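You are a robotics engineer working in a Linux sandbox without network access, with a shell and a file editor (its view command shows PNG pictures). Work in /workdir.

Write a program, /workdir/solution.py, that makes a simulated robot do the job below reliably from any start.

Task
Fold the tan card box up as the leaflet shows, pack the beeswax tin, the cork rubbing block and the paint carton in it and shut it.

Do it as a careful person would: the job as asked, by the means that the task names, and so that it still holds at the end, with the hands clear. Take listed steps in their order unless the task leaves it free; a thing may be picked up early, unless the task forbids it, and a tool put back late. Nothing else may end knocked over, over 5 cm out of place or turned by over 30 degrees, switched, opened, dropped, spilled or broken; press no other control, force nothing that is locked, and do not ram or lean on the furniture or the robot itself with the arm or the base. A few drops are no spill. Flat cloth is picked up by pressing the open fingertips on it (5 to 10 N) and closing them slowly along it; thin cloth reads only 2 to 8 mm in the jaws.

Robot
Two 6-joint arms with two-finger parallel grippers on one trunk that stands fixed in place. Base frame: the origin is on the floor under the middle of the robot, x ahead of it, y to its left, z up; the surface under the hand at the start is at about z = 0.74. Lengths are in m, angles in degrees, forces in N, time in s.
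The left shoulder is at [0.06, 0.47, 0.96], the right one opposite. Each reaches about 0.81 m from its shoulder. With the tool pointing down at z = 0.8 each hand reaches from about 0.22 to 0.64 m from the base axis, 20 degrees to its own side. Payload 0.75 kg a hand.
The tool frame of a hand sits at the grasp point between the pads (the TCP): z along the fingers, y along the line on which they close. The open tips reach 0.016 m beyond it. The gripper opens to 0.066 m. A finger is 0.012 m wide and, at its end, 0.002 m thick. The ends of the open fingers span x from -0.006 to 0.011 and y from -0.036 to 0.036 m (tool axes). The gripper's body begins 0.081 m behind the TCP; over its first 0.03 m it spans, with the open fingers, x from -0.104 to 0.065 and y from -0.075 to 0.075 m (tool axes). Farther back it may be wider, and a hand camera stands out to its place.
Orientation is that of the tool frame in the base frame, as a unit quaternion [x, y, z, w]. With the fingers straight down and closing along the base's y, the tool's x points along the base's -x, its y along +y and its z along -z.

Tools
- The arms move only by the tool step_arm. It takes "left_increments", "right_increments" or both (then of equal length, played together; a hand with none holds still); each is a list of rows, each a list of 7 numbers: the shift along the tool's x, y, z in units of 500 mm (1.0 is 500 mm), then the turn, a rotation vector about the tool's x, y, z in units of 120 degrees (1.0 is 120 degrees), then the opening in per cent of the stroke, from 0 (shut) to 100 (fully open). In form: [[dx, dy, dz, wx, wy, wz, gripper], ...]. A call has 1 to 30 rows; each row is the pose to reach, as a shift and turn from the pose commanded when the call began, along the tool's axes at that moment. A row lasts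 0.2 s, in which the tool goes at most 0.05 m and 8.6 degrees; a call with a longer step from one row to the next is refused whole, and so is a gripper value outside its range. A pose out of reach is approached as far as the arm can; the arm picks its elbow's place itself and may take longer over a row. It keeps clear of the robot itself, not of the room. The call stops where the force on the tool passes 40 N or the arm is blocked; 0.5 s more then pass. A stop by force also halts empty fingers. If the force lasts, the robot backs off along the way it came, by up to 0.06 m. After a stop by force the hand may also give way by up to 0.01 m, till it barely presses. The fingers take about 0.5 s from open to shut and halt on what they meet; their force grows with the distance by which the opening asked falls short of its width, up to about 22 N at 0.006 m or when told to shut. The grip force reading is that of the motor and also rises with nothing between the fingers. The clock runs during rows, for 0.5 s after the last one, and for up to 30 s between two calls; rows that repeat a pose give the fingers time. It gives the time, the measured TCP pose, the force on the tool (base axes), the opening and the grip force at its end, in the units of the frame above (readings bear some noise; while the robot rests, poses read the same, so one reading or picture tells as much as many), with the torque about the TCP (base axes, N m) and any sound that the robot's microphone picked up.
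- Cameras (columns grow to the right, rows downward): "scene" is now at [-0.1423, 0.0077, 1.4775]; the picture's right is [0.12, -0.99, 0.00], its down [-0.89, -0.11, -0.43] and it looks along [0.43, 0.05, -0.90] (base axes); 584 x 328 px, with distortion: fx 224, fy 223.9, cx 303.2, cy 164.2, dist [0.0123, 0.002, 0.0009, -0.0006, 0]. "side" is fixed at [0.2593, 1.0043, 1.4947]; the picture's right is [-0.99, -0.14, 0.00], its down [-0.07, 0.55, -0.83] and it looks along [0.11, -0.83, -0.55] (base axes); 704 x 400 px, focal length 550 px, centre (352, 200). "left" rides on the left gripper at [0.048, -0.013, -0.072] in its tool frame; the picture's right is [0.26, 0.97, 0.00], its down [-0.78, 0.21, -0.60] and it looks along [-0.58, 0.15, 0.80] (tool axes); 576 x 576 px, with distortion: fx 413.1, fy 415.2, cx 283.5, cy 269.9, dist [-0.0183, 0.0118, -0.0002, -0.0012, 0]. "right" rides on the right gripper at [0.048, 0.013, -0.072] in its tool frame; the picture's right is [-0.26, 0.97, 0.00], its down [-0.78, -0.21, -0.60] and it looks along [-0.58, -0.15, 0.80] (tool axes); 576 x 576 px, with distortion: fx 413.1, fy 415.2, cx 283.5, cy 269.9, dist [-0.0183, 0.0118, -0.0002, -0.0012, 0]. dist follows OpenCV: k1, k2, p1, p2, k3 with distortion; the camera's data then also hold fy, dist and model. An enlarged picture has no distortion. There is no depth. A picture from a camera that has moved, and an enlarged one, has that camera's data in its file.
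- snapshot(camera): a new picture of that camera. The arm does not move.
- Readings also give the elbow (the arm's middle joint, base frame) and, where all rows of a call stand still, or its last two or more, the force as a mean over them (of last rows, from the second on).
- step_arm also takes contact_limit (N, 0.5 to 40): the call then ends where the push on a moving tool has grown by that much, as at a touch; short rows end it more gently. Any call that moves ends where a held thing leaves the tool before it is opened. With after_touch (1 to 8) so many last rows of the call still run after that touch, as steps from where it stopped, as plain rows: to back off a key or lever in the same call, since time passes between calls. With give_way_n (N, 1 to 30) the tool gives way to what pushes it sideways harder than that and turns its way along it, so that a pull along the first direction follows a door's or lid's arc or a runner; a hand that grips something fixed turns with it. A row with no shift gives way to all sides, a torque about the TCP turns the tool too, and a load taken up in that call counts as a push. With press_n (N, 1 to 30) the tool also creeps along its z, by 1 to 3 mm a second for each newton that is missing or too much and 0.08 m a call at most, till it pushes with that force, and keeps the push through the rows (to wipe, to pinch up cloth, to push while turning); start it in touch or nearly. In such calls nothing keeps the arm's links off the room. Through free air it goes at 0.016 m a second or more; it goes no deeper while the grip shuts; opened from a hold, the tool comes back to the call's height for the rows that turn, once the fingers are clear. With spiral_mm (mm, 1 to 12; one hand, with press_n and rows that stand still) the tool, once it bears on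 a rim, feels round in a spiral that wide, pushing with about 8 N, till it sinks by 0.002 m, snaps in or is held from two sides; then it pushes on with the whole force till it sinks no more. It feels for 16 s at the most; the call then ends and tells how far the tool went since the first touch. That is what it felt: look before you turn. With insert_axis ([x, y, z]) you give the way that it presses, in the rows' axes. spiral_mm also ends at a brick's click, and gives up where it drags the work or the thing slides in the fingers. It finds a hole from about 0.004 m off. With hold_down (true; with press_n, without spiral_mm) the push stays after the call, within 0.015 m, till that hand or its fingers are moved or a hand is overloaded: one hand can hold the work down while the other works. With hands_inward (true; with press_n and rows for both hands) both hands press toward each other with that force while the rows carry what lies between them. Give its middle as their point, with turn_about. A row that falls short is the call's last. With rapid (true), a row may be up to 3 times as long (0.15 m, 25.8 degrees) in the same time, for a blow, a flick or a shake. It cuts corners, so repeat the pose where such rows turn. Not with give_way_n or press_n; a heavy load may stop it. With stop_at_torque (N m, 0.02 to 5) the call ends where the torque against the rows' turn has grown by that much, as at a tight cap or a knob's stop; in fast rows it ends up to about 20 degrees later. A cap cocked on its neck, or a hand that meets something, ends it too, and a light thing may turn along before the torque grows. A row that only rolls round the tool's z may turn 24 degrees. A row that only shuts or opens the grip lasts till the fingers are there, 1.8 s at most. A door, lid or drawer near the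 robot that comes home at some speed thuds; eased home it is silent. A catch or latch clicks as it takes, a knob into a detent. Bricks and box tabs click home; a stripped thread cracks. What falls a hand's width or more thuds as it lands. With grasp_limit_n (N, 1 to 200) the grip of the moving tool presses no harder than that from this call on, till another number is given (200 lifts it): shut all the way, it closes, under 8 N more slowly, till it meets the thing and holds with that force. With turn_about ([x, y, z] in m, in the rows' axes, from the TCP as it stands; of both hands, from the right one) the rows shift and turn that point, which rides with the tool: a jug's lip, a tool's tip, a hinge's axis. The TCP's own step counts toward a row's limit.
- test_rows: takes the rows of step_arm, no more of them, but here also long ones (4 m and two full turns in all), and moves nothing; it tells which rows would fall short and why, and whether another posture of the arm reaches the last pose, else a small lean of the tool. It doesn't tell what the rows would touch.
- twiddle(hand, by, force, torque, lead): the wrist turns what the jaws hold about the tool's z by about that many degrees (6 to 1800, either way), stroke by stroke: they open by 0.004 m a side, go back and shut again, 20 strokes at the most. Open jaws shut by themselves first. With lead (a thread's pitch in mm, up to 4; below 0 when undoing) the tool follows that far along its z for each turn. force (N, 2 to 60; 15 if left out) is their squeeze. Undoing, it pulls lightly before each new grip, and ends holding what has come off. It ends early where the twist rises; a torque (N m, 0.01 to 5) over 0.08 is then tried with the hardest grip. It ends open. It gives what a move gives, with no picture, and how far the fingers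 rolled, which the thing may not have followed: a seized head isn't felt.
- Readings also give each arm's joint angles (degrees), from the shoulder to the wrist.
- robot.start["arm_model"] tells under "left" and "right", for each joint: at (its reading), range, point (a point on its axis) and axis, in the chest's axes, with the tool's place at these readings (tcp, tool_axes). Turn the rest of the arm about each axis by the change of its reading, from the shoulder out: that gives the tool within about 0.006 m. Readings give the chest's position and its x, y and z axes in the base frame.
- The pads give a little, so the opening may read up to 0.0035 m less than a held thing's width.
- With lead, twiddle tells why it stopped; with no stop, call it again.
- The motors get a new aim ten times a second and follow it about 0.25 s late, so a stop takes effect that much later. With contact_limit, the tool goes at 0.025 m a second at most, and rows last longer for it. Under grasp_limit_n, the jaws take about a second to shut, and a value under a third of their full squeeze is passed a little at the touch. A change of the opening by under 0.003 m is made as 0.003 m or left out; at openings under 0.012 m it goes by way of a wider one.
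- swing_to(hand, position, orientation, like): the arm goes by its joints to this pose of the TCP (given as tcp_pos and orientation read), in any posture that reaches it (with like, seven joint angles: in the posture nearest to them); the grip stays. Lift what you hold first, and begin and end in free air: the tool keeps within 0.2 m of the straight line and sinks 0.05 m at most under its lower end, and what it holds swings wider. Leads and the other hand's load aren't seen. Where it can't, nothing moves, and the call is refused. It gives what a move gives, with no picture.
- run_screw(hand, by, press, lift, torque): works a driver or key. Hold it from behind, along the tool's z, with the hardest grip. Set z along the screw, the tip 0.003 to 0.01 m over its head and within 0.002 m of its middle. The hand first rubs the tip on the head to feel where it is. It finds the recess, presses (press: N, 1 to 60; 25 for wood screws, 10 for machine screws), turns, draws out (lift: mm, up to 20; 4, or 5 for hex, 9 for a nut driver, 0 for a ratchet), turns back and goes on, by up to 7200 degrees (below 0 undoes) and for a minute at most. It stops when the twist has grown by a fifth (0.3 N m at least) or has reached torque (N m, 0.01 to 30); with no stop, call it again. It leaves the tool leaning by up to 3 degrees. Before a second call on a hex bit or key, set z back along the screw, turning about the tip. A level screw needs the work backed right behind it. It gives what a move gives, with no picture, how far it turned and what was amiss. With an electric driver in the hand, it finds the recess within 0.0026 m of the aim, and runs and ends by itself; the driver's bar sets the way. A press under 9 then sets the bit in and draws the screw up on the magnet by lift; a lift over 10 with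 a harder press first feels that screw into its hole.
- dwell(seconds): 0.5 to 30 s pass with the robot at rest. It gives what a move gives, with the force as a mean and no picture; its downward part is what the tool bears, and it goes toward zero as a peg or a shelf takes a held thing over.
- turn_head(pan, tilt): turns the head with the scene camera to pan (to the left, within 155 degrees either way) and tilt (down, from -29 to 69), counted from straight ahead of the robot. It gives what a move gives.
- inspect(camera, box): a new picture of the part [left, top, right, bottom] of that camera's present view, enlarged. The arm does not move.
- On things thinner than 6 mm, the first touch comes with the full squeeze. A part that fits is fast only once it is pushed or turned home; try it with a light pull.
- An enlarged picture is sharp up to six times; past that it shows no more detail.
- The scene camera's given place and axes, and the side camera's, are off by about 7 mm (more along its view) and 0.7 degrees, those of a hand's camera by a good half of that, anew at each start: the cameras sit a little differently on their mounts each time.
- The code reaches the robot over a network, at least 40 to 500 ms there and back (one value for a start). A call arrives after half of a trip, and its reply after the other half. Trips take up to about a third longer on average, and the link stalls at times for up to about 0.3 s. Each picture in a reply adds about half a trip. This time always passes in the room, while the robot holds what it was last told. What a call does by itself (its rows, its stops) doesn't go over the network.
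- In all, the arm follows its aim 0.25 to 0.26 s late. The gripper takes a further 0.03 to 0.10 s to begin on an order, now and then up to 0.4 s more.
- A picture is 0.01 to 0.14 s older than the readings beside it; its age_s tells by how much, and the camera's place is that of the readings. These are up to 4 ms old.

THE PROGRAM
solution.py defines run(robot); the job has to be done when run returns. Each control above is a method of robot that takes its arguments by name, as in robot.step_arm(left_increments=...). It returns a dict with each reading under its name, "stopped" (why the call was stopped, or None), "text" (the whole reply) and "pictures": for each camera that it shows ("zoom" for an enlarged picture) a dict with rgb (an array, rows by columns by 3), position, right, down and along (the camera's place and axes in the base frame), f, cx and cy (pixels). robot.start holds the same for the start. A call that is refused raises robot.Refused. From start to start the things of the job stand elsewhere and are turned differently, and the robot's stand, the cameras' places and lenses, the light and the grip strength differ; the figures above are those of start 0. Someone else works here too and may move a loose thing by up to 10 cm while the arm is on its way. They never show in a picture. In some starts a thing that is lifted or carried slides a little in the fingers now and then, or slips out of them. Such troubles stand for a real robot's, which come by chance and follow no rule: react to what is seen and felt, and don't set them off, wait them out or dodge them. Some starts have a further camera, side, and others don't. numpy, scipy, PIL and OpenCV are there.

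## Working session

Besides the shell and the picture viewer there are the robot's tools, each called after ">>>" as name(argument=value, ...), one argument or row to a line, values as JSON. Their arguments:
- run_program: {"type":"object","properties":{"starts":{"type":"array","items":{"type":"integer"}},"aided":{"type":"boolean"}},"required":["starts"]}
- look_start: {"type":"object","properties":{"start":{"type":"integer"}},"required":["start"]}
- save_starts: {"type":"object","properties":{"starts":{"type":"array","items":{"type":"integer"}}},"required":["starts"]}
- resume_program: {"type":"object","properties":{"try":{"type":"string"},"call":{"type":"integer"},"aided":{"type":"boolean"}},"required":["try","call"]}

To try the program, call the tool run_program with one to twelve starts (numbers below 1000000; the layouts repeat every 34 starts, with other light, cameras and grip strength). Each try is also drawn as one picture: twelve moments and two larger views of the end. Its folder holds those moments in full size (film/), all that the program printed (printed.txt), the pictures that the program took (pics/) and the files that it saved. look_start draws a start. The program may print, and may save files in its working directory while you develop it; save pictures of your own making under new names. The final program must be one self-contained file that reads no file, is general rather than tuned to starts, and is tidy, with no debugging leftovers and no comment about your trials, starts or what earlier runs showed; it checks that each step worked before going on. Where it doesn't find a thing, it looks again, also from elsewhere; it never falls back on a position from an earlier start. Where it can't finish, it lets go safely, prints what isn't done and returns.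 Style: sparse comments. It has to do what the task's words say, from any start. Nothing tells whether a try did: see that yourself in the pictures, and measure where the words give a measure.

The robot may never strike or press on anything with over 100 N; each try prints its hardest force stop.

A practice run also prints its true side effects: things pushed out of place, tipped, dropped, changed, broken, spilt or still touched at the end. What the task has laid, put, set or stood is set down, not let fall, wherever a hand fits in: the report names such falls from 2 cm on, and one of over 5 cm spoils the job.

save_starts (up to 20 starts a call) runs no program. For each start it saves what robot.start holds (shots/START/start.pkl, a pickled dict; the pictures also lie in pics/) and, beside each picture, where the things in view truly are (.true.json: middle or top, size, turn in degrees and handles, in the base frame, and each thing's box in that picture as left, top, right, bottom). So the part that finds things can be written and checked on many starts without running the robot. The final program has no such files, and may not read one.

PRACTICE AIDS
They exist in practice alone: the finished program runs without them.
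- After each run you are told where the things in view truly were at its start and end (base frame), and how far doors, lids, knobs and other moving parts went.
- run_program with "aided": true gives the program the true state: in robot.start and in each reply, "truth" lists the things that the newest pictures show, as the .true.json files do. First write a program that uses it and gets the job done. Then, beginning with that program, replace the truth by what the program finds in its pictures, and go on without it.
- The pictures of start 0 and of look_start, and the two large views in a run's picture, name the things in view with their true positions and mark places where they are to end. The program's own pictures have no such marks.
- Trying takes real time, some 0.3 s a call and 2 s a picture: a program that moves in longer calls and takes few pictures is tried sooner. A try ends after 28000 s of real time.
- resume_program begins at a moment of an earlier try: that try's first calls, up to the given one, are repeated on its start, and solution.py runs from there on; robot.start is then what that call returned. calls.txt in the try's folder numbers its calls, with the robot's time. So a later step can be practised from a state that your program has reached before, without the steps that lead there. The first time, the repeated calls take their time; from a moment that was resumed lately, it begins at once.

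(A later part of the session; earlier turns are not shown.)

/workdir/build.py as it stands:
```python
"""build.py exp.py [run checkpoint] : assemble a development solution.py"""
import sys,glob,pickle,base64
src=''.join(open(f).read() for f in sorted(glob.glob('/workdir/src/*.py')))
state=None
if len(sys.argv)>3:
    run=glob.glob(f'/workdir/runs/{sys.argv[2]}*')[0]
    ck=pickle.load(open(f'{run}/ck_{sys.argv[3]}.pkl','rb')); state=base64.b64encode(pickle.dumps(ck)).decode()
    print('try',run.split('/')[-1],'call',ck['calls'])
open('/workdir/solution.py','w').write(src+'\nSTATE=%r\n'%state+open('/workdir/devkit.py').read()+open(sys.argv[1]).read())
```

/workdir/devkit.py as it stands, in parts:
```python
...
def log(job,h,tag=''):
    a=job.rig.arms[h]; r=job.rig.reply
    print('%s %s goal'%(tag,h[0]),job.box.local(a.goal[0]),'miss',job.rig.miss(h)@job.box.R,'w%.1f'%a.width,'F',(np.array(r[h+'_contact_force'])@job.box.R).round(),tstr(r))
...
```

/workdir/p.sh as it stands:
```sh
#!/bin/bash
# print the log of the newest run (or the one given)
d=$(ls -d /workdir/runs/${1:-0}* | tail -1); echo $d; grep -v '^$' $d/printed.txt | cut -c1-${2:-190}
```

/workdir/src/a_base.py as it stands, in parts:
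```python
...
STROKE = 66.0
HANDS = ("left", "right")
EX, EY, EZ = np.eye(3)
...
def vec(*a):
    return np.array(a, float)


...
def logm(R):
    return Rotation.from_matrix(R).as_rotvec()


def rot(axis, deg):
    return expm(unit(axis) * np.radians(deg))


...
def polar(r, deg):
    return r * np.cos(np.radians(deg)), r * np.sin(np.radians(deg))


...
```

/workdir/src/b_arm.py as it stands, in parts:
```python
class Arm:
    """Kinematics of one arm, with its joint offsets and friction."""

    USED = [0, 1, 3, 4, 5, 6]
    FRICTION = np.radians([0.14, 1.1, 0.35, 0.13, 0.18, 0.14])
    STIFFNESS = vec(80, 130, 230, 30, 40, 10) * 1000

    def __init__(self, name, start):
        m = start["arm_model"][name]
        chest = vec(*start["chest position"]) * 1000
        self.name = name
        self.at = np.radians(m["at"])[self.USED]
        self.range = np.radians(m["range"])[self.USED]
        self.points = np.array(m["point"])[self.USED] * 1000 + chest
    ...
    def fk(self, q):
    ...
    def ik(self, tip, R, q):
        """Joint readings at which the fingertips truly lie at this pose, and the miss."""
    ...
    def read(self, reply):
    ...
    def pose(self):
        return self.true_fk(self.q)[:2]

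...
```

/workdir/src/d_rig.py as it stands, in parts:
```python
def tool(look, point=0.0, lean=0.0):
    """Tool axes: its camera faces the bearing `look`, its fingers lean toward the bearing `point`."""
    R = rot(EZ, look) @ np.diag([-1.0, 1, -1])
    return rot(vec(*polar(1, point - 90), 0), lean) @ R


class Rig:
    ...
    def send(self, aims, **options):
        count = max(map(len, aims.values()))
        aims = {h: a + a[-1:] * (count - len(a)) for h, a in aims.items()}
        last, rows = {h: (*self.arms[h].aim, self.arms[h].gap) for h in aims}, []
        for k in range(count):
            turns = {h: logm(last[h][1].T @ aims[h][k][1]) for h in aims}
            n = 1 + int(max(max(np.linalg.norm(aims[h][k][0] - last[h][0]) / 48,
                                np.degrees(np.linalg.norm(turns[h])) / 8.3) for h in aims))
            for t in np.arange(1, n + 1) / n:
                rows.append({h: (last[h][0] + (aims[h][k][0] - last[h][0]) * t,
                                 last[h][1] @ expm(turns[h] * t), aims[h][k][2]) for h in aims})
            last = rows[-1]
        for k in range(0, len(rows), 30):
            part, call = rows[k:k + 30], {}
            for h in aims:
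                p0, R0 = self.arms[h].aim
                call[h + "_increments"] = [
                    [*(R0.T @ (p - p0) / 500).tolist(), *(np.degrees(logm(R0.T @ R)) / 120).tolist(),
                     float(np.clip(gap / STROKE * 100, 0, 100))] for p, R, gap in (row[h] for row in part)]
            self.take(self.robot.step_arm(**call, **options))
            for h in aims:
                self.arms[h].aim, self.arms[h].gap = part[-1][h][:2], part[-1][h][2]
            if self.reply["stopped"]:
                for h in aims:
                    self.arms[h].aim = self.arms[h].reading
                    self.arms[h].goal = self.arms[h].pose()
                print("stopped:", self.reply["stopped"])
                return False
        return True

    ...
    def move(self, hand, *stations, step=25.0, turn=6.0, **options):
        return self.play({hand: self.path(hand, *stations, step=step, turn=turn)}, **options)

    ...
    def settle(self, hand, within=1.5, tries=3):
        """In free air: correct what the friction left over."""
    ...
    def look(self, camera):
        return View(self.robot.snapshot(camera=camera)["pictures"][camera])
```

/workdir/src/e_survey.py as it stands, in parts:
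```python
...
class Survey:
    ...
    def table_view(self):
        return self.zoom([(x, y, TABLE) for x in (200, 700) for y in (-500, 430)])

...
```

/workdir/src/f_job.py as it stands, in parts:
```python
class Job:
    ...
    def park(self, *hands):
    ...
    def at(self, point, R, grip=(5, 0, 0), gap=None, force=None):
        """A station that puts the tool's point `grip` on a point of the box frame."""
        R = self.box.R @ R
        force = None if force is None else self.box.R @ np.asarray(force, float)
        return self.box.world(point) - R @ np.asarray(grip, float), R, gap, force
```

View /workdir/m.png

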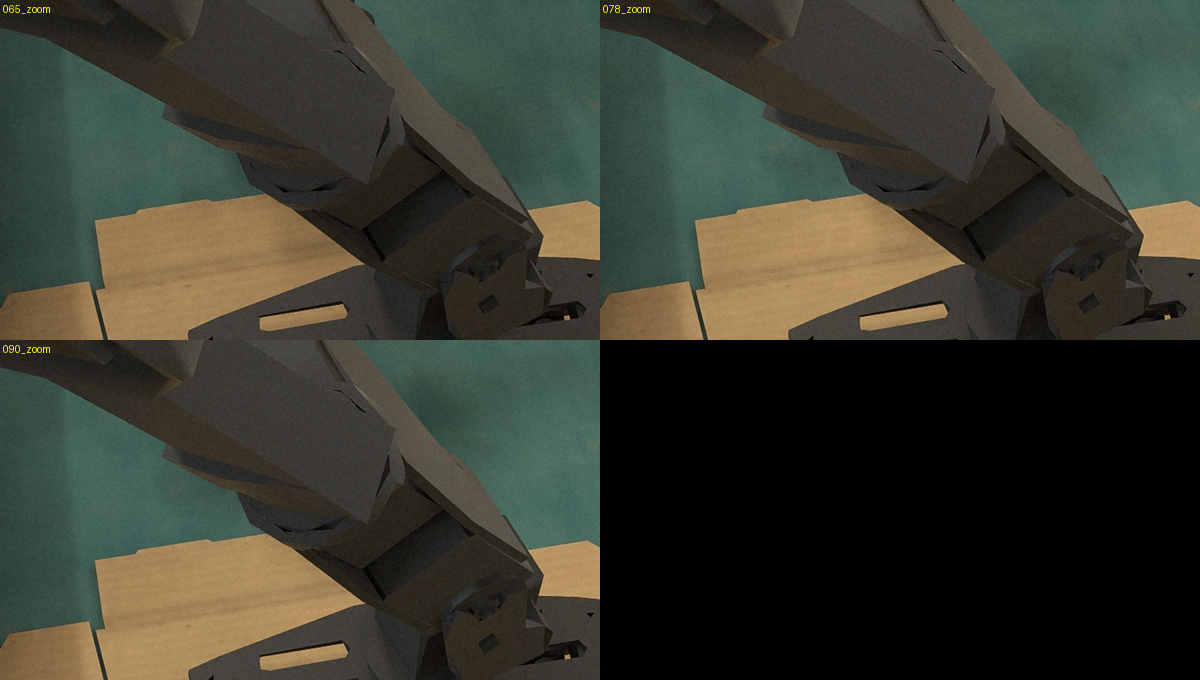

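```bash
cd /workdir && cat > exp.py <<'EOF'
def experiment(job,at):
    rig=job.rig; rng=np.random.default_rng(int(rig.reply['left_tcp_pos'][0]*1e4)); rec=[]
    def go(qs):
        ok=rig.send({h:[(*rig.arms[h].fk(q)[:2],STROKE) for q in qs[h]] for h in HANDS})
        r=rig.reply
        rec.append({h:dict(aim=qs[h][-1],q=rig.arms[h].q.copy(),J=rig.arms[h].fk(rig.arms[h].q)[2],w=np.r_[r[h+'_contact_force'],r[h+'_torque']],ok=ok) for h in HANDS})
    for x,y,z,look,point,lean in((330,170,860,0,0,0),(450,150,850,-60,-90,20),(250,150,850,-90,-90,30),(400,250,850,0,-90,45),(540,200,850,0,0,25),(330,130,950,-40,180,20)):
        q0={}
        for h,s in(('left',1),('right',-1)):
            a=rig.arms[h]; q0[h]=a.ik(vec(x,s*y,z),tool(s*look,s*point,lean),a.q)[0]
        go({h:[rig.arms[h].q+(q0[h]-rig.arms[h].q)*k/8 for k in range(1,9)] for h in HANDS})
        for k in range(10):
            go({h:[q0[h]+np.radians(rng.uniform(-1,1,6)*(2.5 if k%2 else 1.2))]*2 for h in HANDS})
    pickle.dump(rec,open('rec.pkl','wb'))
EOF
python3 build.py exp.py
```

```text
(no output)
```

>>> run_program(
  starts=[4,1],
)

```text
start 4: the program ran to its end; ended at 95 s after 66 calls; force stops 0; side effects: none; picture: runs/013_start4/film.png
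truly, at the start (base frame, m): tan card box middle [0.326, 0.027, 0.741], turned -175.0 degrees; beeswax tin middle [0.567, -0.113, 0.75], turned -142.0 degrees; tan card box inside top [0.326, 0.026, 0.743], turned -175.0 degrees; cork rubbing block middle [0.519, 0.007, 0.75], turned 99.0 degrees; paint carton middle [0.542, 0.131, 0.75], turned 9.0 degrees; tan card box left front ear middle [0.432, 0.149, 0.741], turned to -0.0 degrees (shut 90.0, open 0.0); tan card box wall top middle [0.314, 0.166, 0.741], turned to -0.0 degrees (shut 90.0, open 0.0); tan card box inner wall middle [0.312, 0.193, 0.741], turned to -0.0 degrees (shut 90.0, open 0.0); tan card box front wall middle [0.317, 0.138, 0.741], turned to -0.0 degrees (shut 90.0, open 0.0); tan card box left side middle [0.442, 0.037, 0.741], turned to 0.0 degrees (shut 90.0, open 0.0); tan card box lid middle [0.344, -0.189, 0.741], turned to 0.0 degrees (shut 90.0, open 0.0); tan card box right front ear middle [0.201, 0.13, 0.741], turned to -0.0 degrees (shut 90.0, open 0.0); tan card box back wall middle [0.335, -0.084, 0.741], turned to -0.0 degrees (shut 90.0, open 0.0); tan card box right lid wing middle [0.238, -0.201, 0.741], turned to 0.0 degrees (shut 90.0, open 0.0); tan card box right back ear middle [0.219, -0.093, 0.741], turned to 0.0 degrees (shut 90.0, open 0.0); tan card box left lid wing middle [0.45, -0.184, 0.741], turned to 0.0 degrees (shut 90.0, open 0.0)
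truly, at the end (base frame, m): tan card box middle [0.326, 0.027, 0.741], turned -175.0 degrees; beeswax tin middle [0.567, -0.113, 0.75], turned -142.0 degrees; tan card box inside top [0.326, 0.026, 0.743], turned -175.0 degrees; cork rubbing block middle [0.519, 0.007, 0.75], turned 99.0 degrees; paint carton middle [0.542, 0.131, 0.75], turned 9.0 degrees; tan card box back wall middle [0.335, -0.084, 0.741], turned to -0.0 degrees (shut 90.0, open 0.0); tan card box front wall middle [0.317, 0.138, 0.741], turned to -0.0 degrees (shut 90.0, open 0.0); tan card box wall top middle [0.314, 0.166, 0.741], turned to -0.0 degrees (shut 90.0, open 0.0); tan card box lid middle [0.344, -0.189, 0.741], turned to 0.0 degrees (shut 90.0, open 0.0); tan card box inner wall middle [0.312, 0.193, 0.741], turned to -0.0 degrees (shut 90.0, open 0.0); tan card box left front ear middle [0.432, 0.149, 0.741], turned to -0.0 degrees (shut 90.0, open 0.0); tan card box right back ear middle [0.219, -0.093, 0.741], turned to 0.0 degrees (shut 90.0, open 0.0); tan card box right lid wing middle [0.238, -0.201, 0.741], turned to 0.0 degrees (shut 90.0, open 0.0); tan card box left back ear middle [0.45, -0.073, 0.741], turned to 0.0 degrees (shut 90.0, open 0.0); tan card box left lid wing middle [0.45, -0.184, 0.741], turned to 0.0 degrees (shut 90.0, open 0.0); tan card box left side middle [0.442, 0.037, 0.741], turned to 0.0 degrees (shut 90.0, open 0.0)
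truly, parts that move: tan card box left front ear turns from 90 (shut) to 0 (open) degrees: -0 at the start, -0 to -0 on the way, -0 at the end; tan card box wall top turns from 90 (shut) to 0 (open) degrees: -0 at the start, -0 to -0 on the way, -0 at the end; tan card box inner wall turns from 90 (shut) to 0 (open) degrees: -0 at the start, -0 to -0 on the way, -0 at the end; tan card box front wall turns from 90 (shut) to 0 (open) degrees: -0 at the start, -0 to -0 on the way, -0 at the end; tan card box left side turns from 90 (shut) to 0 (open) degrees: 0 at the start, 0 to 0 on the way, 0 at the end; tan card box lid turns from 90 (shut) to 0 (open) degrees: 0 at the start, 0 to 0 on the way, 0 at the end; tan card box right front ear turns from 90 (shut) to 0 (open) degrees: -0 at the start, -0 to -0 on the way, -0 at the end; tan card box back wall turns from 90 (shut) to 0 (open) degrees: -0 at the start, -0 to -0 on the way, -0 at the end

start 1: the program ran to its end; ended at 102 s after 66 calls; force stops 0; side effects: none; picture: runs/013_start1/film.png
truly, at the start (base frame, m): tan card box middle [0.332, 0.065, 0.741], turned -171.0 degrees; beeswax tin middle [0.569, -0.133, 0.75], turned -36.0 degrees; tan card box inside top [0.332, 0.063, 0.743], turned -171.0 degrees; cork rubbing block middle [0.545, 0.017, 0.75], turned 175.0 degrees; paint carton middle [0.568, 0.26, 0.75], turned -86.0 degrees; tan card box front wall middle [0.314, 0.175, 0.741], turned to -0.0 degrees (shut 90.0, open 0.0); tan card box wall top middle [0.31, 0.203, 0.741], turned to -0.0 degrees (shut 90.0, open 0.0); tan card box left front ear middle [0.429, 0.194, 0.741], turned to -0.0 degrees (shut 90.0, open 0.0); tan card box inner wall middle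 [0.306, 0.23, 0.741], turned to -0.0 degrees (shut 90.0, open 0.0); tan card box left side middle [0.447, 0.083, 0.741], turned to 0.0 degrees (shut 90.0, open 0.0); tan card box right back ear middle [0.235, -0.063, 0.741], turned to 0.0 degrees (shut 90.0, open 0.0); tan card box back wall middle [0.35, -0.045, 0.741], turned to -0.0 degrees (shut 90.0, open 0.0); tan card box right front ear middle [0.2, 0.158, 0.741], turned to -0.0 degrees (shut 90.0, open 0.0); tan card box right lid wing middle [0.262, -0.169, 0.741], turned to 0.0 degrees (shut 90.0, open 0.0); tan card box lid middle [0.366, -0.149, 0.741], turned to 0.0 degrees (shut 90.0, open 0.0); tan card box right side middle [0.217, 0.047, 0.741], turned to 0.0 degrees (shut 90.0, open 0.0)
truly, at the end (base frame, m): tan card box middle [0.332, 0.065, 0.741], turned -171.0 degrees; beeswax tin middle [0.569, -0.133, 0.75], turned -36.0 degrees; tan card box inside top [0.332, 0.063, 0.743], turned -171.0 degrees; cork rubbing block middle [0.545, 0.017, 0.75], turned 175.0 degrees; paint carton middle [0.568, 0.26, 0.75], turned -86.0 degrees; tan card box lid middle [0.366, -0.149, 0.741], turned to 0.0 degrees (shut 90.0, open 0.0); tan card box back wall middle [0.35, -0.045, 0.741], turned to -0.0 degrees (shut 90.0, open 0.0); tan card box right lid wing middle [0.262, -0.169, 0.741], turned to 0.0 degrees (shut 90.0, open 0.0); tan card box front wall middle [0.314, 0.175, 0.741], turned to -0.0 degrees (shut 90.0, open 0.0); tan card box wall top middle [0.31, 0.203, 0.741], turned to -0.0 degrees (shut 90.0, open 0.0); tan card box right back ear middle [0.235, -0.063, 0.741], turned to 0.0 degrees (shut 90.0, open 0.0); tan card box inner wall middle [0.306, 0.23, 0.741], turned to -0.0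 degrees (shut 90.0, open 0.0); tan card box left front ear middle [0.429, 0.194, 0.741], turned to -0.0 degrees (shut 90.0, open 0.0); tan card box lid flap middle [0.382, -0.25, 0.741], turned to 0.0 degrees (shut 90.0, open 0.0); tan card box left side middle [0.447, 0.083, 0.741], turned to 0.0 degrees (shut 90.0, open 0.0); tan card box left lid wing middle [0.471, -0.136, 0.741], turned to 0.0 degrees (shut 90.0, open 0.0)
truly, parts that move: tan card box front wall turns from 90 (shut) to 0 (open) degrees: -0 at the start, -0 to -0 on the way, -0 at the end; tan card box wall top turns from 90 (shut) to 0 (open) degrees: -0 at the start, -0 to -0 on the way, -0 at the end; tan card box left front ear turns from 90 (shut) to 0 (open) degrees: -0 at the start, -0 to -0 on the way, -0 at the end; tan card box inner wall turns from 90 (shut) to 0 (open) degrees: -0 at the start, -0 to -0 on the way, -0 at the end; tan card box left side turns from 90 (shut) to 0 (open) degrees: 0 at the start, 0 to 0 on the way, 0 at the end; tan card box right back ear turns from 90 (shut) to 0 (open) degrees: 0 at the start, 0 to 0 on the way, 0 at the end; tan card box back wall turns from 90 (shut) to 0 (open) degrees: -0 at the start, -0 to -0 on the way, -0 at the end; tan card box right front ear turns from 90 (shut) to 0 (open) degrees: -0 at the start, -0 to -0 on the way, -0 at the end
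```

```bash
cd /workdir && cat > sysid.py <<'EOF'
import pickle,numpy as np,sys
import matplotlib
EOF
python3 -c "import matplotlib" 2>&1 | tail -1
cat > sysid.py <<'EOF'
import pickle,numpy as np
from PIL import Image,ImageDraw
np.set_printoptions(precision=2,suppress=True,linewidth=200)
W=260;im=Image.new('RGB',(W*6,W*3),'white');D=ImageDraw.Draw(im)
cols=iter(['red','orange','blue','green'])
def plot(i,j,x,y,xr,yr,c):
    D.rectangle([j*W,i*W,j*W+W,i*W+W],outline='black'); D.text((j*W+3,i*W+3),f'{xr} {yr}',fill='black')
    for a,b in zip(x,y):
        u=j*W+(a-xr[0])/(xr[1]-xr[0])*W; v=i*W+W-(b-yr[0])/(yr[1]-yr[0])*W
        if i*W<v<i*W+W: D.ellipse([u-1.5,v-1.5,u+1.5,v+1.5],fill=c)
for run in('013_start4','013_start1'):
    rec=pickle.load(open(f'runs/{run}/rec.pkl','rb'))
    for h in('left','right'):
        c=next(cols)
        e=np.array([r[h]['aim']-r[h]['q'] for r in rec]); q=np.array([r[h]['q'] for r in rec]); J=np.array([r[h]['J'] for r in rec]); J[:,:3]/=1000
        tau=np.einsum('nij,ni->nj',J,np.array([r[h]['w'] for r in rec]))
        dq=np.degrees(np.r_[np.zeros((1,6)),np.diff(q,axis=0)])
        out=[]
        for j in range(6):
            A=np.c_[e[:,j],np.ones(len(e))]; k=np.linalg.lstsq(A,tau[:,j],rcond=None)[0]; out.append((k[0],k[1],np.std(A@k-tau[:,j])))
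            r=[.4,2.2,1,.4,.5,.4][j]; t=[2,8,4,.5,.5,.5][j]
            plot(0,j,np.degrees(e[:,j]),tau[:,j],(-r,r),(-t,t),c)
            plot(1,j,np.clip(dq[:,j],-2.9,2.9),np.degrees(e[:,j]),(-3,3),(-r,r),c)
            m=abs(dq[:,j])>0.2
            lv=J[m,2,j]
            plot(2,j,lv,np.degrees(e[m,j]),(-.7,.7) if j!=1 else(-.7,-.1),(-r,r),c)
        print(run,h); print(np.array(out).T)
im.save('m.png')
EOF
python3 sysid.py
```

```text
ModuleNotFoundError: No module named 'matplotlib'
013_start4 left
[[ -67.62  -38.13 -237.41   -7.03  -52.13   -0.33]
 [  -0.01    0.14    0.23   -0.03   -0.2    -0.01]
 [   0.52    1.02    1.28    0.28    1.28    0.05]]
013_start4 right
[[ -52.93  -49.51 -185.72   -0.3    -1.42   -1.29]
 [   0.1     0.27    0.45   -0.07    0.18    0.  ]
 [   0.52    1.      1.37    0.33    1.27    0.06]]
013_start1 left
[[ -53.64  -61.43 -249.81  -13.29  -60.76    0.23]
 [  -0.07    0.09    0.28   -0.06   -0.14    0.  ]
 [   0.54    0.99    1.32    0.33    1.13    0.04]]
013_start1 right
[[ -73.5   -42.99 -233.56  -10.46    2.58   -0.4 ]
 [   0.08    0.1     0.33   -0.18    0.07    0.  ]
 [   0.59    0.99    1.2     0.29    1.31    0.05]]
```

View /workdir/m.png

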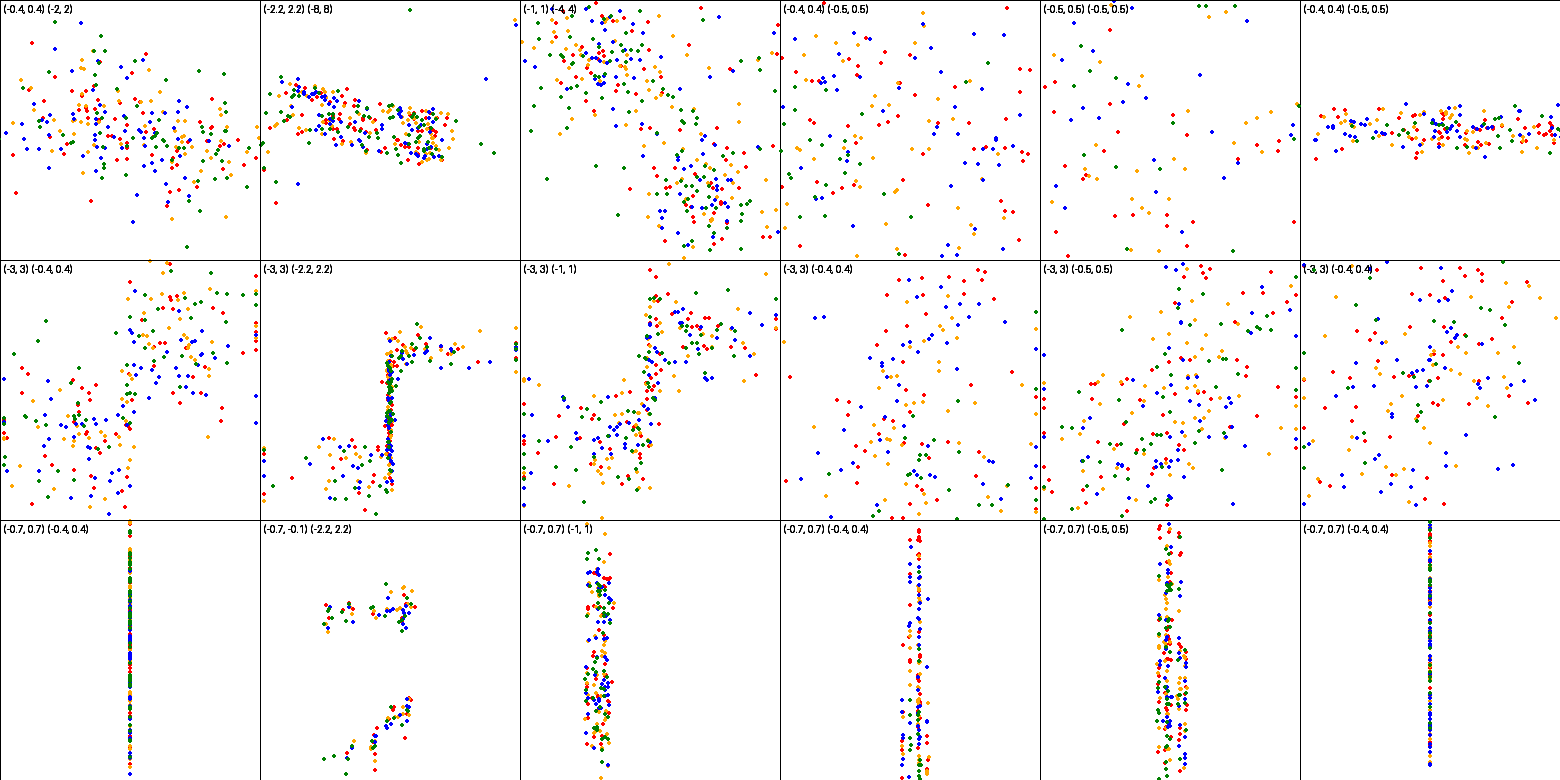

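```bash
cd /workdir && cat > sysid2.py <<'EOF'
import pickle,numpy as np
np.set_printoptions(precision=2,suppress=True,linewidth=220,sign=' ',floatmode='fixed')
rec=pickle.load(open(f'runs/013_start4/rec.pkl','rb')); h='left'
for k in list(range(0,22)):
    r=rec[k][h]; J=r['J'].copy(); J[:3]/=1000
    dq=np.degrees(r['q']-rec[k-1][h]['q']) if k%11 else np.zeros(6)
    print(dq,np.degrees(r['aim']-r['q']),r['w'][:3].round(0),r['w'][3:], J.T@r['w'])
EOF
python3 sysid2.py
```

```text
[ 0.00  0.00  0.00  0.00  0.00  0.00] [ 0.33 -1.49  0.92 -0.07 -0.86  0.29] [ 8.00 -8.00 -2.00] [ 0.10  0.23  0.01] [-0.16 -0.12 -3.29  0.03 -1.98  0.01]
[ 0.28 -0.08  1.57 -0.15 -1.21  0.07] [ 0.22 -0.95  0.49  0.09 -0.21 -0.04] [ 7.00 -8.00 -0.00] [ 0.23  0.17  0.00] [ 0.12 -0.56 -3.49  0.03 -1.87 -0.00]
[ 0.55  0.13  0.96  1.42 -1.59  1.12] [ 0.07  0.87  0.49  0.60 -0.34  0.03] [ 2.00 -2.00  5.00] [ 0.26  0.14 -0.06] [ 0.02 -1.83 -1.77 -0.08 -0.19 -0.05]
[-0.07 -1.13 -1.36 -0.77  1.49  0.18] [-0.27 -1.17 -0.57  0.14  0.26  0.04] [-1.00  0.00 -6.00] [-0.25 -0.17  0.07] [ 0.18  2.28  1.62  0.17 -0.11  0.07]
[ 1.73 -0.03 -0.06  1.41 -0.99 -0.08] [ 0.07 -0.90 -0.15  0.48  0.04 -0.27] [ 4.00 -5.00 -1.00] [ 0.27  0.15 -0.08] [-0.11  0.06 -1.82 -0.14 -1.01 -0.07]
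[-1.17 -0.06  0.13 -1.41  2.15 -1.80] [-0.07  0.11  0.12 -0.04  0.37 -0.10] [ 3.00 -3.00 -0.00] [-0.23 -0.14  0.05] [-0.09 -0.60 -1.78  0.05 -1.13  0.05]
[ 1.08 -0.27 -0.02 -0.07  1.55  0.10] [ 0.29 -1.02 -0.43  0.20  0.12  0.11] [ 1.00 -1.00 -5.00] [-0.16 -0.08 -0.01] [-0.21  1.74  0.58 -0.07 -0.52 -0.01]
[-0.95 -0.04 -0.50  0.37 -1.83  0.49] [-0.01 -0.16 -0.67  0.24  0.02  0.15] [-2.00  3.00 -3.00] [ 0.19  0.11 -0.05] [ 0.07  1.59  2.13 -0.07  0.91 -0.05]
[-0.10 -0.81  2.44 -1.69 -0.69 -0.01] [-0.11 -0.96  0.12 -0.03 -0.04  0.03] [ 7.00 -9.00 -2.00] [ 0.18  0.26  0.00] [ 0.32  0.09 -3.41  0.18 -2.06 -0.01]
[-1.30 -0.10 -2.22  1.67 -0.15  0.32] [-0.10  0.97 -0.72  0.34 -0.10  0.19] [-7.00  6.00  1.00] [ 0.23  0.17  0.00] [ 0.46  0.75  3.29  0.15  2.10  0.00]
[ 0.95 -0.00  0.23 -2.77  2.37  1.13] [ 0.28  0.32  0.27  0.04  0.29  0.14] [ 4.00 -4.00  1.00] [-0.22 -0.12  0.00] [-0.24 -1.02 -2.32 -0.09 -1.29  0.01]
[ 0.00  0.00  0.00  0.00  0.00  0.00] [-0.09  0.79 -0.67 -0.02 -0.30  0.03] [-10.00   6.00   1.00] [ 0.14  0.27 -0.11] [ 1.05  0.75  3.67 -0.19  2.52 -0.01]
[ 0.55  0.08 -0.09 -0.39  0.12  0.82] [ 0.13 -0.41  0.06 -0.10  0.33  0.35] [ 4.00 -2.00 -1.00] [-0.11 -0.28  0.08] [-0.43 -0.12 -1.42  0.02 -1.17 -0.02]
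[-0.79  0.55 -1.61 -1.25 -2.11  0.29] [ 0.02  0.68 -0.37 -0.17 -0.62  0.34] [-9.00  6.00  0.00] [ 0.04  0.26 -0.07] [ 0.48  1.05  3.51 -0.21  2.23  0.02]
[ 0.75  0.04 -0.03  1.24  0.65 -0.92] [ 0.25 -0.26  0.23  0.29 -0.01 -0.15] [ 0.00 -2.00 -2.00] [-0.03 -0.28  0.09] [ 0.48  0.62  0.01  0.04 -0.37 -0.01]
[-2.36  0.15 -0.47  0.43  3.34 -1.68] [ 0.05  0.41 -0.02 -0.21 -0.22  0.18] [-10.00   5.00   0.00] [-0.01 -0.29  0.05] [ 1.18  0.68  3.31 -0.22  1.94 -0.05]
[ 1.18 -0.02  0.95  0.28 -1.95  1.38] [ 0.45 -0.79  0.59 -0.17 -0.43  0.78] [ 9.00 -4.00  0.00] [ 0.17  0.19 -0.14] [-1.12 -0.71 -2.86 -0.05 -1.60 -0.06]
[-0.92 -0.72  0.15 -0.17  0.12  2.23] [-0.03 -1.74  0.54 -0.39 -0.02  0.33] [ 8.00 -6.00 -3.00] [-0.15 -0.21  0.09] [-0.15  0.64 -2.22  0.28 -1.93  0.01]
[ 0.91 -0.07  1.25  0.89 -0.98 -1.39] [ 0.39 -0.39  0.34 -0.16 -0.30  0.15] [ 7.00 -4.00  2.00] [ 0.15  0.21 -0.08] [-0.44 -1.26 -2.83  0.25 -1.31 -0.00]
[-0.90  1.58  0.51 -0.72  1.79 -2.54] [-0.27  0.70  0.58 -0.14  0.09 -0.28] [-0.00 -1.00  2.00] [-0.12 -0.21  0.13] [ 0.44 -1.09 -0.91  0.35 -0.36  0.05]
[ 1.64  0.06 -1.34  0.31 -0.10  1.82] [-0.01 -1.59 -0.22 -0.02 -0.26 -0.02] [-0.00  1.00 -5.00] [ 0.18  0.23 -0.13] [-0.20  2.74  1.97 -0.48  0.52 -0.04]
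[ 2.11 -0.06 -0.79  1.25 -2.00  2.25] [-0.06 -0.46 -0.04  0.34 -0.38 -0.04] [-3.00  4.00 -0.00] [ 0.17  0.18 -0.17] [-0.09  0.76  1.88 -0.42  1.17 -0.09]
```

```bash
cd /workdir && cat > sysid3.py <<'EOF'
import pickle,numpy as np
np.set_printoptions(precision=2,suppress=True,linewidth=220)
for run in('013_start4','013_start1'):
  rec=pickle.load(open(f'runs/{run}/rec.pkl','rb'))
  for h in('left','right'):
    for name in('v6','v3','full'):
        A=[];b=[]
        for k,r in enumerate(rec):
            if k%11==0: continue
            r=r[h]; J=r['J'].copy(); J[:3]/=1000; e=r['aim']-r['q']
            if name=='v6': M=np.linalg.pinv(J[:3].T)
            elif name=='v3': M=np.c_[np.linalg.inv(J[:3,:3].T),np.zeros((3,3))]
            else: M=np.linalg.inv(J.T)[:3]
            A.append(np.c_[-M*e,M[:,:3]]); b.append(r['w'][:3])
        A=np.vstack(A);b=np.concatenate(b); x=np.linalg.lstsq(A,b,rcond=None)[0]
        print(run,h,name,x,np.std(A@x-b).round(2))
EOF
python3 sysid3.py
```

```text
013_start4 left v6 [     42.        87.38     228.07     -10.96     109.73 -133041.6       -0.04       0.01       0.02] 2.47
013_start4 left v3 [ 52.73  78.06 134.62   0.     0.     0.    -0.06  -0.01   0.19] 2.55
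013_start4 left full [ 54.86  89.28 107.26 -24.74 -30.09   3.39   0.     0.02   0.29] 2.1
013_start4 right v6 [    66.71     95.77    201.93    147.54    122.13 -78465.32      0.09      0.21      0.58] 2.48
013_start4 right v3 [ 59.91  73.72 105.77  -0.     0.     0.     0.13   0.35   0.63] 2.64
013_start4 right full [ 54.36  78.53  90.09  -9.21 -42.57 -11.76  -0.01   0.1    0.46] 2.35
013_start1 left v6 [ 59.1   98.09 272.42  85.55 123.03 287.97  -0.16  -0.01   0.19] 2.44
013_start1 left v3 [ 50.68  82.42 182.84   0.    -0.     0.    -0.08  -0.01   0.39] 2.57
013_start1 left full [ 63.2   87.03 154.65 -20.36 -39.2   -4.05  -0.07  -0.12   0.32] 2.23
013_start1 right v6 [    54.33     94.58    248.48     87.23     35.46 -90963.55     -0.17     -0.27      0.36] 2.61
013_start1 right v3 [ 47.72  79.93 140.32   0.     0.     0.     0.02  -0.13   0.29] 2.58
013_start1 right full [ 35.75  89.42 110.87   1.03  13.03  -4.52  -0.02  -0.12   0.32] 2.0
```

```bash
cd /workdir && sed -i 's/STIFFNESS = vec(80, 130, 230, 30, 40, 10)/STIFFNESS = vec(70, 105, 250, 30, 40, 10)/; s/\[0.14, 1.1, 0.35, 0.13, 0.18, 0.14\]/[0.15, 1.1, 0.42, 0.14, 0.18, 0.12]/' src/b_arm.py && sed -i 's/print("stopped:", self.reply\["stopped"\])/print("stopped:", self.reply["stopped"][:90])/' src/d_rig.py && cat > exp.py <<'EOF'
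def experiment(job,at):
    rig=job.rig; at=job.at
    job.survey.table_view()
    G=(5,33,0); RL=rot(EY,12)@tool(-90)
    rig.move('left',at((146,55,50),RL,G,STROKE),step=40,turn=8)
    rig.move('left',at((146,55,8),RL,G),step=12); rig.settle('left'); log(job,'left')
    rig.move('left',at((145,55,0),RL,G),step=4); log(job,'left')
    rig.move('left',at((136,55,0),RL,G),step=3); log(job,'left')
    def arc(ts,r,dz=0): return [at((91.5+polar(r,t)[0],55,polar(r,t)[1]+dz),RL,G) for t in ts]
    for ts in((4,8,12,16),(20,25,30),(35,40,45),(50,55,60)):
        rig.move('left',*arc(ts,44)); log(job,'left',ts[-1])
    rig.move('left',at((130,55,70),RL,G)); log(job,'left')
    job.park('right')
    job.survey.table_view()
    # single hand
    R0=rot(EY,2.3)@tool(-90); GI=(5,-33,0)
    rig.move('left',at((80,30,40),R0,GI,STROKE)); rig.move('left',at((80,30,10),R0,GI)); rig.settle('left'); log(job,'left')
    rig.move('left',at((80,30,3),R0,GI,force=(0,0,-12)),step=4); log(job,'left')
    print('lean',np.degrees(logm(job.box.R.T@rig.arms['left'].pose()[1]@tool(-90).T)))
    GI=(5,-30,0)
    rig.move('left',at((80,30,3),R0,GI,56,force=(0,0,-12)),step=4); log(job,'left'); print(rig.reply['left_finger_force'])
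    rig.look('left')
    for t in(4,8,15,25,35,45):
        rig.move('left',at((80,30,3),rot(EY,-t)@R0,GI,56-t/10,force=(0,0,-12)),turn=3); log(job,'left',t); print(rig.reply['left_finger_force'])
    rig.look('left'); job.survey.table_view()
    rig.move('left',at((80,30,3),rot(EY,-45)@R0,GI,66)); log(job,'left')
    rig.move('left',at((60,30,60),rot(EY,-45)@R0,GI,66)); log(job,'left')
EOF
python3 build.py exp.py 012 held
```

```text
try 012_start4 call 40
```

>>> resume_program(
  try="012_start4",
  call=40,
  aided=true,
)

```text
start 4: the program ran to its end; ended at 119 s after 29 calls; force stops 1, the hardest at 40 N; side effects: none; picture: runs/014_start4/film.png
truly, at the start (base frame, m): tan card box middle [0.326, 0.027, 0.741], turned -175.0 degrees; beeswax tin middle [0.567, -0.113, 0.75], turned -142.0 degrees; tan card box inside top [0.326, 0.026, 0.743], turned -175.0 degrees; cork rubbing block middle [0.519, 0.007, 0.75], turned 99.0 degrees; paint carton middle [0.542, 0.131, 0.75], turned 9.0 degrees; tan card box left front ear middle [0.432, 0.149, 0.741], turned to -0.0 degrees (shut 90.0, open 0.0); tan card box wall top middle [0.314, 0.166, 0.741], turned to -0.0 degrees (shut 90.0, open 0.0); tan card box inner wall middle [0.312, 0.193, 0.741], turned to -0.0 degrees (shut 90.0, open 0.0); tan card box front wall middle [0.317, 0.138, 0.741], turned to -0.0 degrees (shut 90.0, open 0.0); tan card box left side middle [0.442, 0.037, 0.741], turned to 0.0 degrees (shut 90.0, open 0.0); tan card box lid middle [0.344, -0.189, 0.741], turned to 0.0 degrees (shut 90.0, open 0.0); tan card box right front ear middle [0.201, 0.13, 0.741], turned to -0.0 degrees (shut 90.0, open 0.0); tan card box back wall middle [0.335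, -0.084, 0.741], turned to -0.0 degrees (shut 90.0, open 0.0); tan card box right lid wing middle [0.238, -0.201, 0.741], turned to 0.0 degrees (shut 90.0, open 0.0); tan card box right back ear middle [0.219, -0.093, 0.741], turned to 0.0 degrees (shut 90.0, open 0.0); tan card box left lid wing middle [0.45, -0.184, 0.741], turned to 0.0 degrees (shut 90.0, open 0.0)
truly, at the end (base frame, m): tan card box middle [0.323, 0.027, 0.742], turned -174.0 degrees; beeswax tin middle [0.567, -0.113, 0.75], turned -142.0 degrees; tan card box inside top [0.323, 0.026, 0.743], turned -174.0 degrees; cork rubbing block middle [0.519, 0.007, 0.75], turned 99.0 degrees; paint carton middle [0.542, 0.131, 0.75], turned 9.0 degrees; tan card box left side middle [0.439, 0.039, 0.742], turned to 0.1 degrees (shut 90.0, open 0.0); tan card box front wall middle [0.312, 0.138, 0.742], turned to 0.0 degrees (shut 90.0, open 0.0); tan card box wall top middle [0.309, 0.166, 0.742], turned to -0.0 degrees (shut 90.0, open 0.0); tan card box left back ear middle [0.449, -0.071, 0.742], turned to 0.4 degrees (shut 90.0, open 0.0); tan card box back wall middle [0.334, -0.084, 0.742], turned to -0.0 degrees (shut 90.0, open 0.0); tan card box inner wall middle [0.306, 0.193, 0.742], turned to -0.0 degrees (shut 90.0, open 0.0); tan card box right side middle [0.207, 0.016, 0.742], turned to 0.0 degrees (shut 90.0, open 0.0); tan card box right front ear middle [0.196, 0.128, 0.742], turned to 0.0 degrees (shut 90.0, open 0.0); tan card box right back ear middle [0.219, -0.094, 0.742], turned to 0.1 degrees (shut 90.0, open 0.0); tan card box left lid wing middle [0.45, -0.182, 0.742], turned to 0.0 degrees (shut 90.0, open 0.0); tan card box lid flap middle [0.355, -0.29, 0.742], turned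 to 0.0 degrees (shut 90.0, open 0.0)
truly, parts that move: tan card box left front ear turns from 90 (shut) to 0 (open) degrees: -0 at the start, -0 to 0.1 on the way, 0.1 at the end; tan card box wall top turns from 90 (shut) to 0 (open) degrees: -0 at the start, -0 to -0 on the way, -0 at the end; tan card box inner wall turns from 90 (shut) to 0 (open) degrees: -0 at the start, -0 to -0 on the way, -0 at the end; tan card box front wall turns from 90 (shut) to 0 (open) degrees: -0 at the start, -0 to 0.1 on the way, 0 at the end; tan card box left side turns from 90 (shut) to 0 (open) degrees: 0 at the start, 0 to 9.3 on the way, 0.1 at the end; tan card box lid turns from 90 (shut) to 0 (open) degrees: 0 at the start, -0.1 to 0 on the way, -0.1 at the end; tan card box right front ear turns from 90 (shut) to 0 (open) degrees: -0 at the start, -0 to -0 on the way, 0 at the end; tan card box back wall turns from 90 (shut) to 0 (open) degrees: -0 at the start, -0 to 0.1 on the way, -0 at the end
  0.7] w65.9 F [-4.  5. 35.] box 324,28,741,5 
lean [ 0.3  2.7 -0.2]
stopped: stopped in row 1 (left hand): the force on the tool passed its limit at 40 N (the readings
 l goal [110.7  25.3   3. ] miss [0. 0. 0.] w63.7 F [-8. 11.  0.] box 326,27,741,5 
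0.0
4 l goal [110.   25.    3.9] miss [1.4 1.1 0.8] w55.2 F [ 10. -12.  17.] box 325,27,741,5 
0.1
8 l goal [109.9  25.    6. ] miss [1.2 1.3 0.7] w55.0 F [  9. -11.  16.] box 325,27,741,5 
0.0
15 l goal [109.3  25.    9.6] miss [1.  1.3 0.4] w54.6 F [ 9. -9. 17.] box 325,27,741,5 
0.1
25 l goal [107.7  25.   14.6] miss [0.5 1.4 0. ] w54.1 F [ 6. -9. 17.] box 325,27,741,5 
0.1
35 l goal [105.2  25.   19.2] miss [ 0.1  1.2 -0.2] w53.5 F [ 5. -9. 16.] box 325,27,741,5 
0.0
45 l goal [102.   25.   23.3] miss [-1.5  0.9 -2.2] w48.4 F [-1.  3. 26.] box 325,27,741,5 
0.1
 l goal [102.   25.   23.3] miss [3.8 0.9 4.3] w65.1 F [-0.  6.  4.] box 325,27,741,5 
 l goal [82.  25.  80.3] miss [0.9 0.5 1.1] w66.0 F [  5. -11.  -6.] box 323,27,742,6
```

```bash
cd /workdir && ./p.sh
```

```text
/workdir/runs/014_start4
 l goal [113.7  50.   14.9] miss [-0.7 -0.8  0.6] w66.0 F [ 1. -2.  4.] box 327,29,741,5 
 l goal [112.7  50.    6.9] miss [ 0.2 -0.5  0.8] w66.0 F [ 3. -3.  3.] box 327,29,741,5 
 l goal [103.7  50.    6.9] miss [5.1 1.5 0.1] w66.0 F [ 17. -16.  -5.] box 327,29,741,5 
16 l goal [101.5  50.   19. ] miss [ 6.1  3.3 -3.9] w66.0 F [ 16. -11.  -7.] box 326,30,741,5 LS=9
30 l goal [97.3 50.  28.9] miss [ 0.1  0.8 -3.8] w66.0 F [ 13. -14.  -5.] box 326,30,741,5 
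45 l goal [90.3 50.  38. ] miss [-0.8  0.9 -2.1] w66.0 F [ 12. -16.  -3.] box 326,30,741,5 
60 l goal [81.2 50.  45. ] miss [-0.1  0.7 -2.7] w66.0 F [ 12. -14.  -3.] box 326,30,741,5 
 l goal [97.7 50.  76.9] miss [ 0.1  1.2 -5.2] w66.0 F [-7.  6. -3.] box 326,30,741,5 
 l goal [113.   25.    8.7] miss [-0.3 -0.6  0.4] w66.0 F [-10.  13.   2.] box 324,28,741,5 
 l goal [113.   25.    1.7] miss [-2.4  0.6  0.7] w65.9 F [-4.  5. 35.] box 324,28,741,5 
lean [ 0.3  2.7 -0.2]
stopped: stopped in row 1 (left hand): the force on the tool passed its limit at 40 N (the readings
 l goal [110.7  25.3   3. ] miss [0. 0. 0.] w63.7 F [-8. 11.  0.] box 326,27,741,5 
0.0
4 l goal [110.   25.    3.9] miss [1.4 1.1 0.8] w55.2 F [ 10. -12.  17.] box 325,27,741,5 
0.1
8 l goal [109.9  25.    6. ] miss [1.2 1.3 0.7] w55.0 F [  9. -11.  16.] box 325,27,741,5 
0.0
15 l goal [109.3  25.    9.6] miss [1.  1.3 0.4] w54.6 F [ 9. -9. 17.] box 325,27,741,5 
0.1
25 l goal [107.7  25.   14.6] miss [0.5 1.4 0. ] w54.1 F [ 6. -9. 17.] box 325,27,741,5 
0.1
35 l goal [105.2  25.   19.2] miss [ 0.1  1.2 -0.2] w53.5 F [ 5. -9. 16.] box 325,27,741,5 
0.0
45 l goal [102.   25.   23.3] miss [-1.5  0.9 -2.2] w48.4 F [-1.  3. 26.] box 325,27,741,5 
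0.1
 l goal [102.   25.   23.3] miss [3.8 0.9 4.3] w65.1 F [-0.  6.  4.] box 325,27,741,5 
 l goal [82.  25.  80.3] miss [0.9 0.5 1.1] w66.0 F [  5. -11.  -6.] box 323,27,742,6 
```

```bash
cd /workdir && python3 - <<'EOF'
s=open('src/b_arm.py').read()
s=s.replace("STIFFNESS = vec(70, 105, 250, 30, 40, 10)","STIFFNESS = vec(70, 230, 250, 30, 40, 10)")
open('src/b_arm.py','w').write(s)
EOF
cat >> devkit.py <<'EOF'
def jerr(job,h):
    a=job.rig.arms[h]; q=a.q.copy()
    for _ in range(8):
        p,R,J=a.fk(q); q=q+np.linalg.solve(J,np.r_[a.aim[0]-p,logm(a.aim[1]@R.T)])
    r=job.rig.reply
    return dict(aim=q,q=a.q.copy(),J=a.fk(a.q)[2],w=np.r_[r[h+'_contact_force'],r[h+'_torque']])
EOF
cat > exp.py <<'EOF'
def experiment(job,at):
    rig=job.rig; at=job.at
    job.survey.table_view()
    G=(5,33,0); RL=rot(EY,12)@tool(-90)
    def arc(ts,r,f,dz=0): return [at((91.5+polar(r,t)[0],55,polar(r,t)[1]+dz),RL,G,None,(polar(-f,t)[0],0,polar(-f,t)[1])) for t in ts]
    rig.move('left',at((146,55,50),RL,G,STROKE),step=40,turn=8)
    rig.move('left',at((146,55,8),RL,G),step=12); rig.settle('left'); log(job,'left')
    rig.move('left',at((145,55,0),RL,G),step=4); log(job,'left')
    rig.move('left',at((138,55,0),RL,G),step=3); log(job,'left')
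    rig.move('left',at((140,55,0),RL,G,None,(-9,0,0)),step=3); log(job,'left')
    for ts in((4,8),(12,16),(20,25),(30,35),(40,45),(50,55,60)):
        rig.move('left',*arc(ts,48.8,9*np.clip((70-ts[-1])/40,0,1))); log(job,'left',ts[-1])
    rig.move('left',at((130,55,70),RL,G)); log(job,'left'); log(job,'right')
    rec=[]
    for P,R in(((60,230,0),tool(0)),((120,190,0),tool(-90,-90,15))):
        rig.move('left',at(vec(*P)+(0,0,40),R,gap=0))
        rig.move('left',at(P,R),step=8)
        for f in((0,0,0),(0,0,-8),(0,0,-16),(5,0,-16),(-5,0,-16),(0,5,-16),(0,-5,-16),(0,0,-16),(0,0,-8),(0,0,0)):
            rig.move('left',at(P,R,force=f),(None,None,None,job.box.R@vec(*f))); log(job,'left',f); rec.append(jerr(job,'left'))
        rig.move('left',at(vec(*P)+(0,0,40),R,gap=0))
    pickle.dump(rec,open('rec.pkl','wb'))
EOF
python3 build.py exp.py 012 held
```

```text
try 012_start4 call 40
```

>>> resume_program(
  try="012_start4",
  call=40,
  aided=true,
)

```text
start 4: the program ran to its end; ended at 135 s after 39 calls; force stops 0; side effects: kit is still touched; picture: runs/015_start4/film.png
truly, at the start (base frame, m): tan card box middle [0.326, 0.027, 0.741], turned -175.0 degrees; beeswax tin middle [0.567, -0.113, 0.75], turned -142.0 degrees; tan card box inside top [0.326, 0.026, 0.743], turned -175.0 degrees; cork rubbing block middle [0.519, 0.007, 0.75], turned 99.0 degrees; paint carton middle [0.542, 0.131, 0.75], turned 9.0 degrees; tan card box left front ear middle [0.432, 0.149, 0.741], turned to -0.0 degrees (shut 90.0, open 0.0); tan card box wall top middle [0.314, 0.166, 0.741], turned to -0.0 degrees (shut 90.0, open 0.0); tan card box inner wall middle [0.312, 0.193, 0.741], turned to -0.0 degrees (shut 90.0, open 0.0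); tan card box front wall middle [0.317, 0.138, 0.741], turned to -0.0 degrees (shut 90.0, open 0.0); tan card box left side middle [0.442, 0.037, 0.741], turned to 0.0 degrees (shut 90.0, open 0.0); tan card box lid middle [0.344, -0.189, 0.741], turned to 0.0 degrees (shut 90.0, open 0.0); tan card box right front ear middle [0.201, 0.13, 0.741], turned to -0.0 degrees (shut 90.0, open 0.0); tan card box back wall middle [0.335, -0.084, 0.741], turned to -0.0 degrees (shut 90.0, open 0.0); tan card box right lid wing middle [0.238, -0.201, 0.741], turned to 0.0 degrees (shut 90.0, open 0.0); tan card box right back ear middle [0.219, -0.093, 0.741], turned to 0.0 degrees (shut 90.0, open 0.0); tan card box left lid wing middle [0.45, -0.184, 0.741], turned to 0.0 degrees (shut 90.0, open 0.0)
truly, at the end (base frame, m): tan card box middle [0.324, 0.032, 0.741], turned -174.0 degrees; beeswax tin middle [0.567, -0.113, 0.75], turned -142.0 degrees; tan card box inside top [0.324, 0.03, 0.743], turned -174.0 degrees; cork rubbing block middle [0.519, 0.007, 0.75], turned 99.0 degrees; paint carton middle [0.542, 0.131, 0.75], turned 9.0 degrees; tan card box left front ear middle [0.428, 0.155, 0.745], turned to -0.0 degrees (shut 90.0, open 0.0); tan card box back wall middle [0.335, -0.079, 0.742], turned to 0.2 degrees (shut 90.0, open 0.0); tan card box right side middle [0.208, 0.02, 0.742], turned to 0.1 degrees (shut 90.0, open 0.0); tan card box left side middle [0.439, 0.043, 0.745], turned to 9.2 degrees (shut 90.0, open 0.0); tan card box front wall middle [0.313, 0.143, 0.742], turned to 0.0 degrees (shut 90.0, open 0.0); tan card box inner wall middle [0.307, 0.198, 0.742], turned to -0.0 degrees (shut 90.0, open 0.0); tan card box wall top middle [0.31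, 0.17, 0.742], turned to -0.0 degrees (shut 90.0, open 0.0); tan card box right back ear middle [0.219, -0.09, 0.742], turned to 0.1 degrees (shut 90.0, open 0.0); tan card box left back ear middle [0.45, -0.067, 0.745], turned to 0.0 degrees (shut 90.0, open 0.0); tan card box right front ear middle [0.197, 0.132, 0.742], turned to -0.0 degrees (shut 90.0, open 0.0); tan card box lid middle [0.345, -0.184, 0.742], turned to -0.2 degrees (shut 90.0, open 0.0)
truly, parts that move: tan card box left front ear turns from 90 (shut) to 0 (open) degrees: -0 at the start, -0 to -0 on the way, -0 at the end; tan card box wall top turns from 90 (shut) to 0 (open) degrees: -0 at the start, -0 to -0 on the way, -0 at the end; tan card box inner wall turns from 90 (shut) to 0 (open) degrees: -0 at the start, -0 to -0 on the way, -0 at the end; tan card box front wall turns from 90 (shut) to 0 (open) degrees: -0 at the start, -0 to -0 on the way, 0 at the end; tan card box left side turns from 90 (shut) to 0 (open) degrees: 0 at the start, 0 to 23.6 on the way, 9.2 at the end; tan card box lid turns from 90 (shut) to 0 (open) degrees: 0 at the start, -0.2 to 0 on the way, -0.2 at the end; tan card box right front ear turns from 90 (shut) to 0 (open) degrees: -0 at the start, -0 to -0 on the way, -0 at the end; tan card box back wall turns from 90 (shut) to 0 (open) degrees: -0 at the start, -0 to 0.2 on the way, 0.2 at the end
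6  0.8  0.4] w0.0 F [-14.  10.  10.] box 323,32,741,6 LS=9
(0, 0, -8) l goal [120.  185.2   1.3] miss [-1.2  0.4  0.5] w0.0 F [-5.  3. 18.] box 323,32,741,6 LS=9
(0, 0, -16) l goal [120.  185.2   1.3] miss [-1.3  0.4  0.6] w0.0 F [-2.  3. 25.] box 323,32,741,6 LS=9
(5, 0, -16) l goal [120.  185.2   1.3] miss [-1.2  0.4  0.4] w0.0 F [-14.   1.  26.] box 323,32,741,6 LS=9
(-5, 0, -16) l goal [120.  185.2   1.3] miss [-1.3  0.6  0.7] w0.0 F [12.  1. 24.] box 323,32,741,6 LS=9
(0, 5, -16) l goal [120.  185.2   1.3] miss [-1.5  0.5  0.6] w0.0 F [  3. -12.  22.] box 323,32,741,6 LS=9
(0, -5, -16) l goal [120.  185.2   1.3] miss [-1.1  0.5  0.6] w0.0 F [ 5.  9. 29.] box 323,32,741,6 LS=9
(0, 0, -16) l goal [120.  185.2   1.3] miss [-1.3  0.5  0.6] w0.0 F [-1.  2. 24.] box 323,32,741,6 LS=9
(0, 0, -8) l goal [120.  185.2   1.3] miss [-1.2  0.4  0.4] w0.0 F [-4.  5. 18.] box 323,32,741,6 LS=9
(0, 0, 0) l goal [120.  185.2   1.3] miss [-1.2  0.5  0.3] w0.0 F [-8.  8. 11.] box 324,32,741,6 LS=9
```

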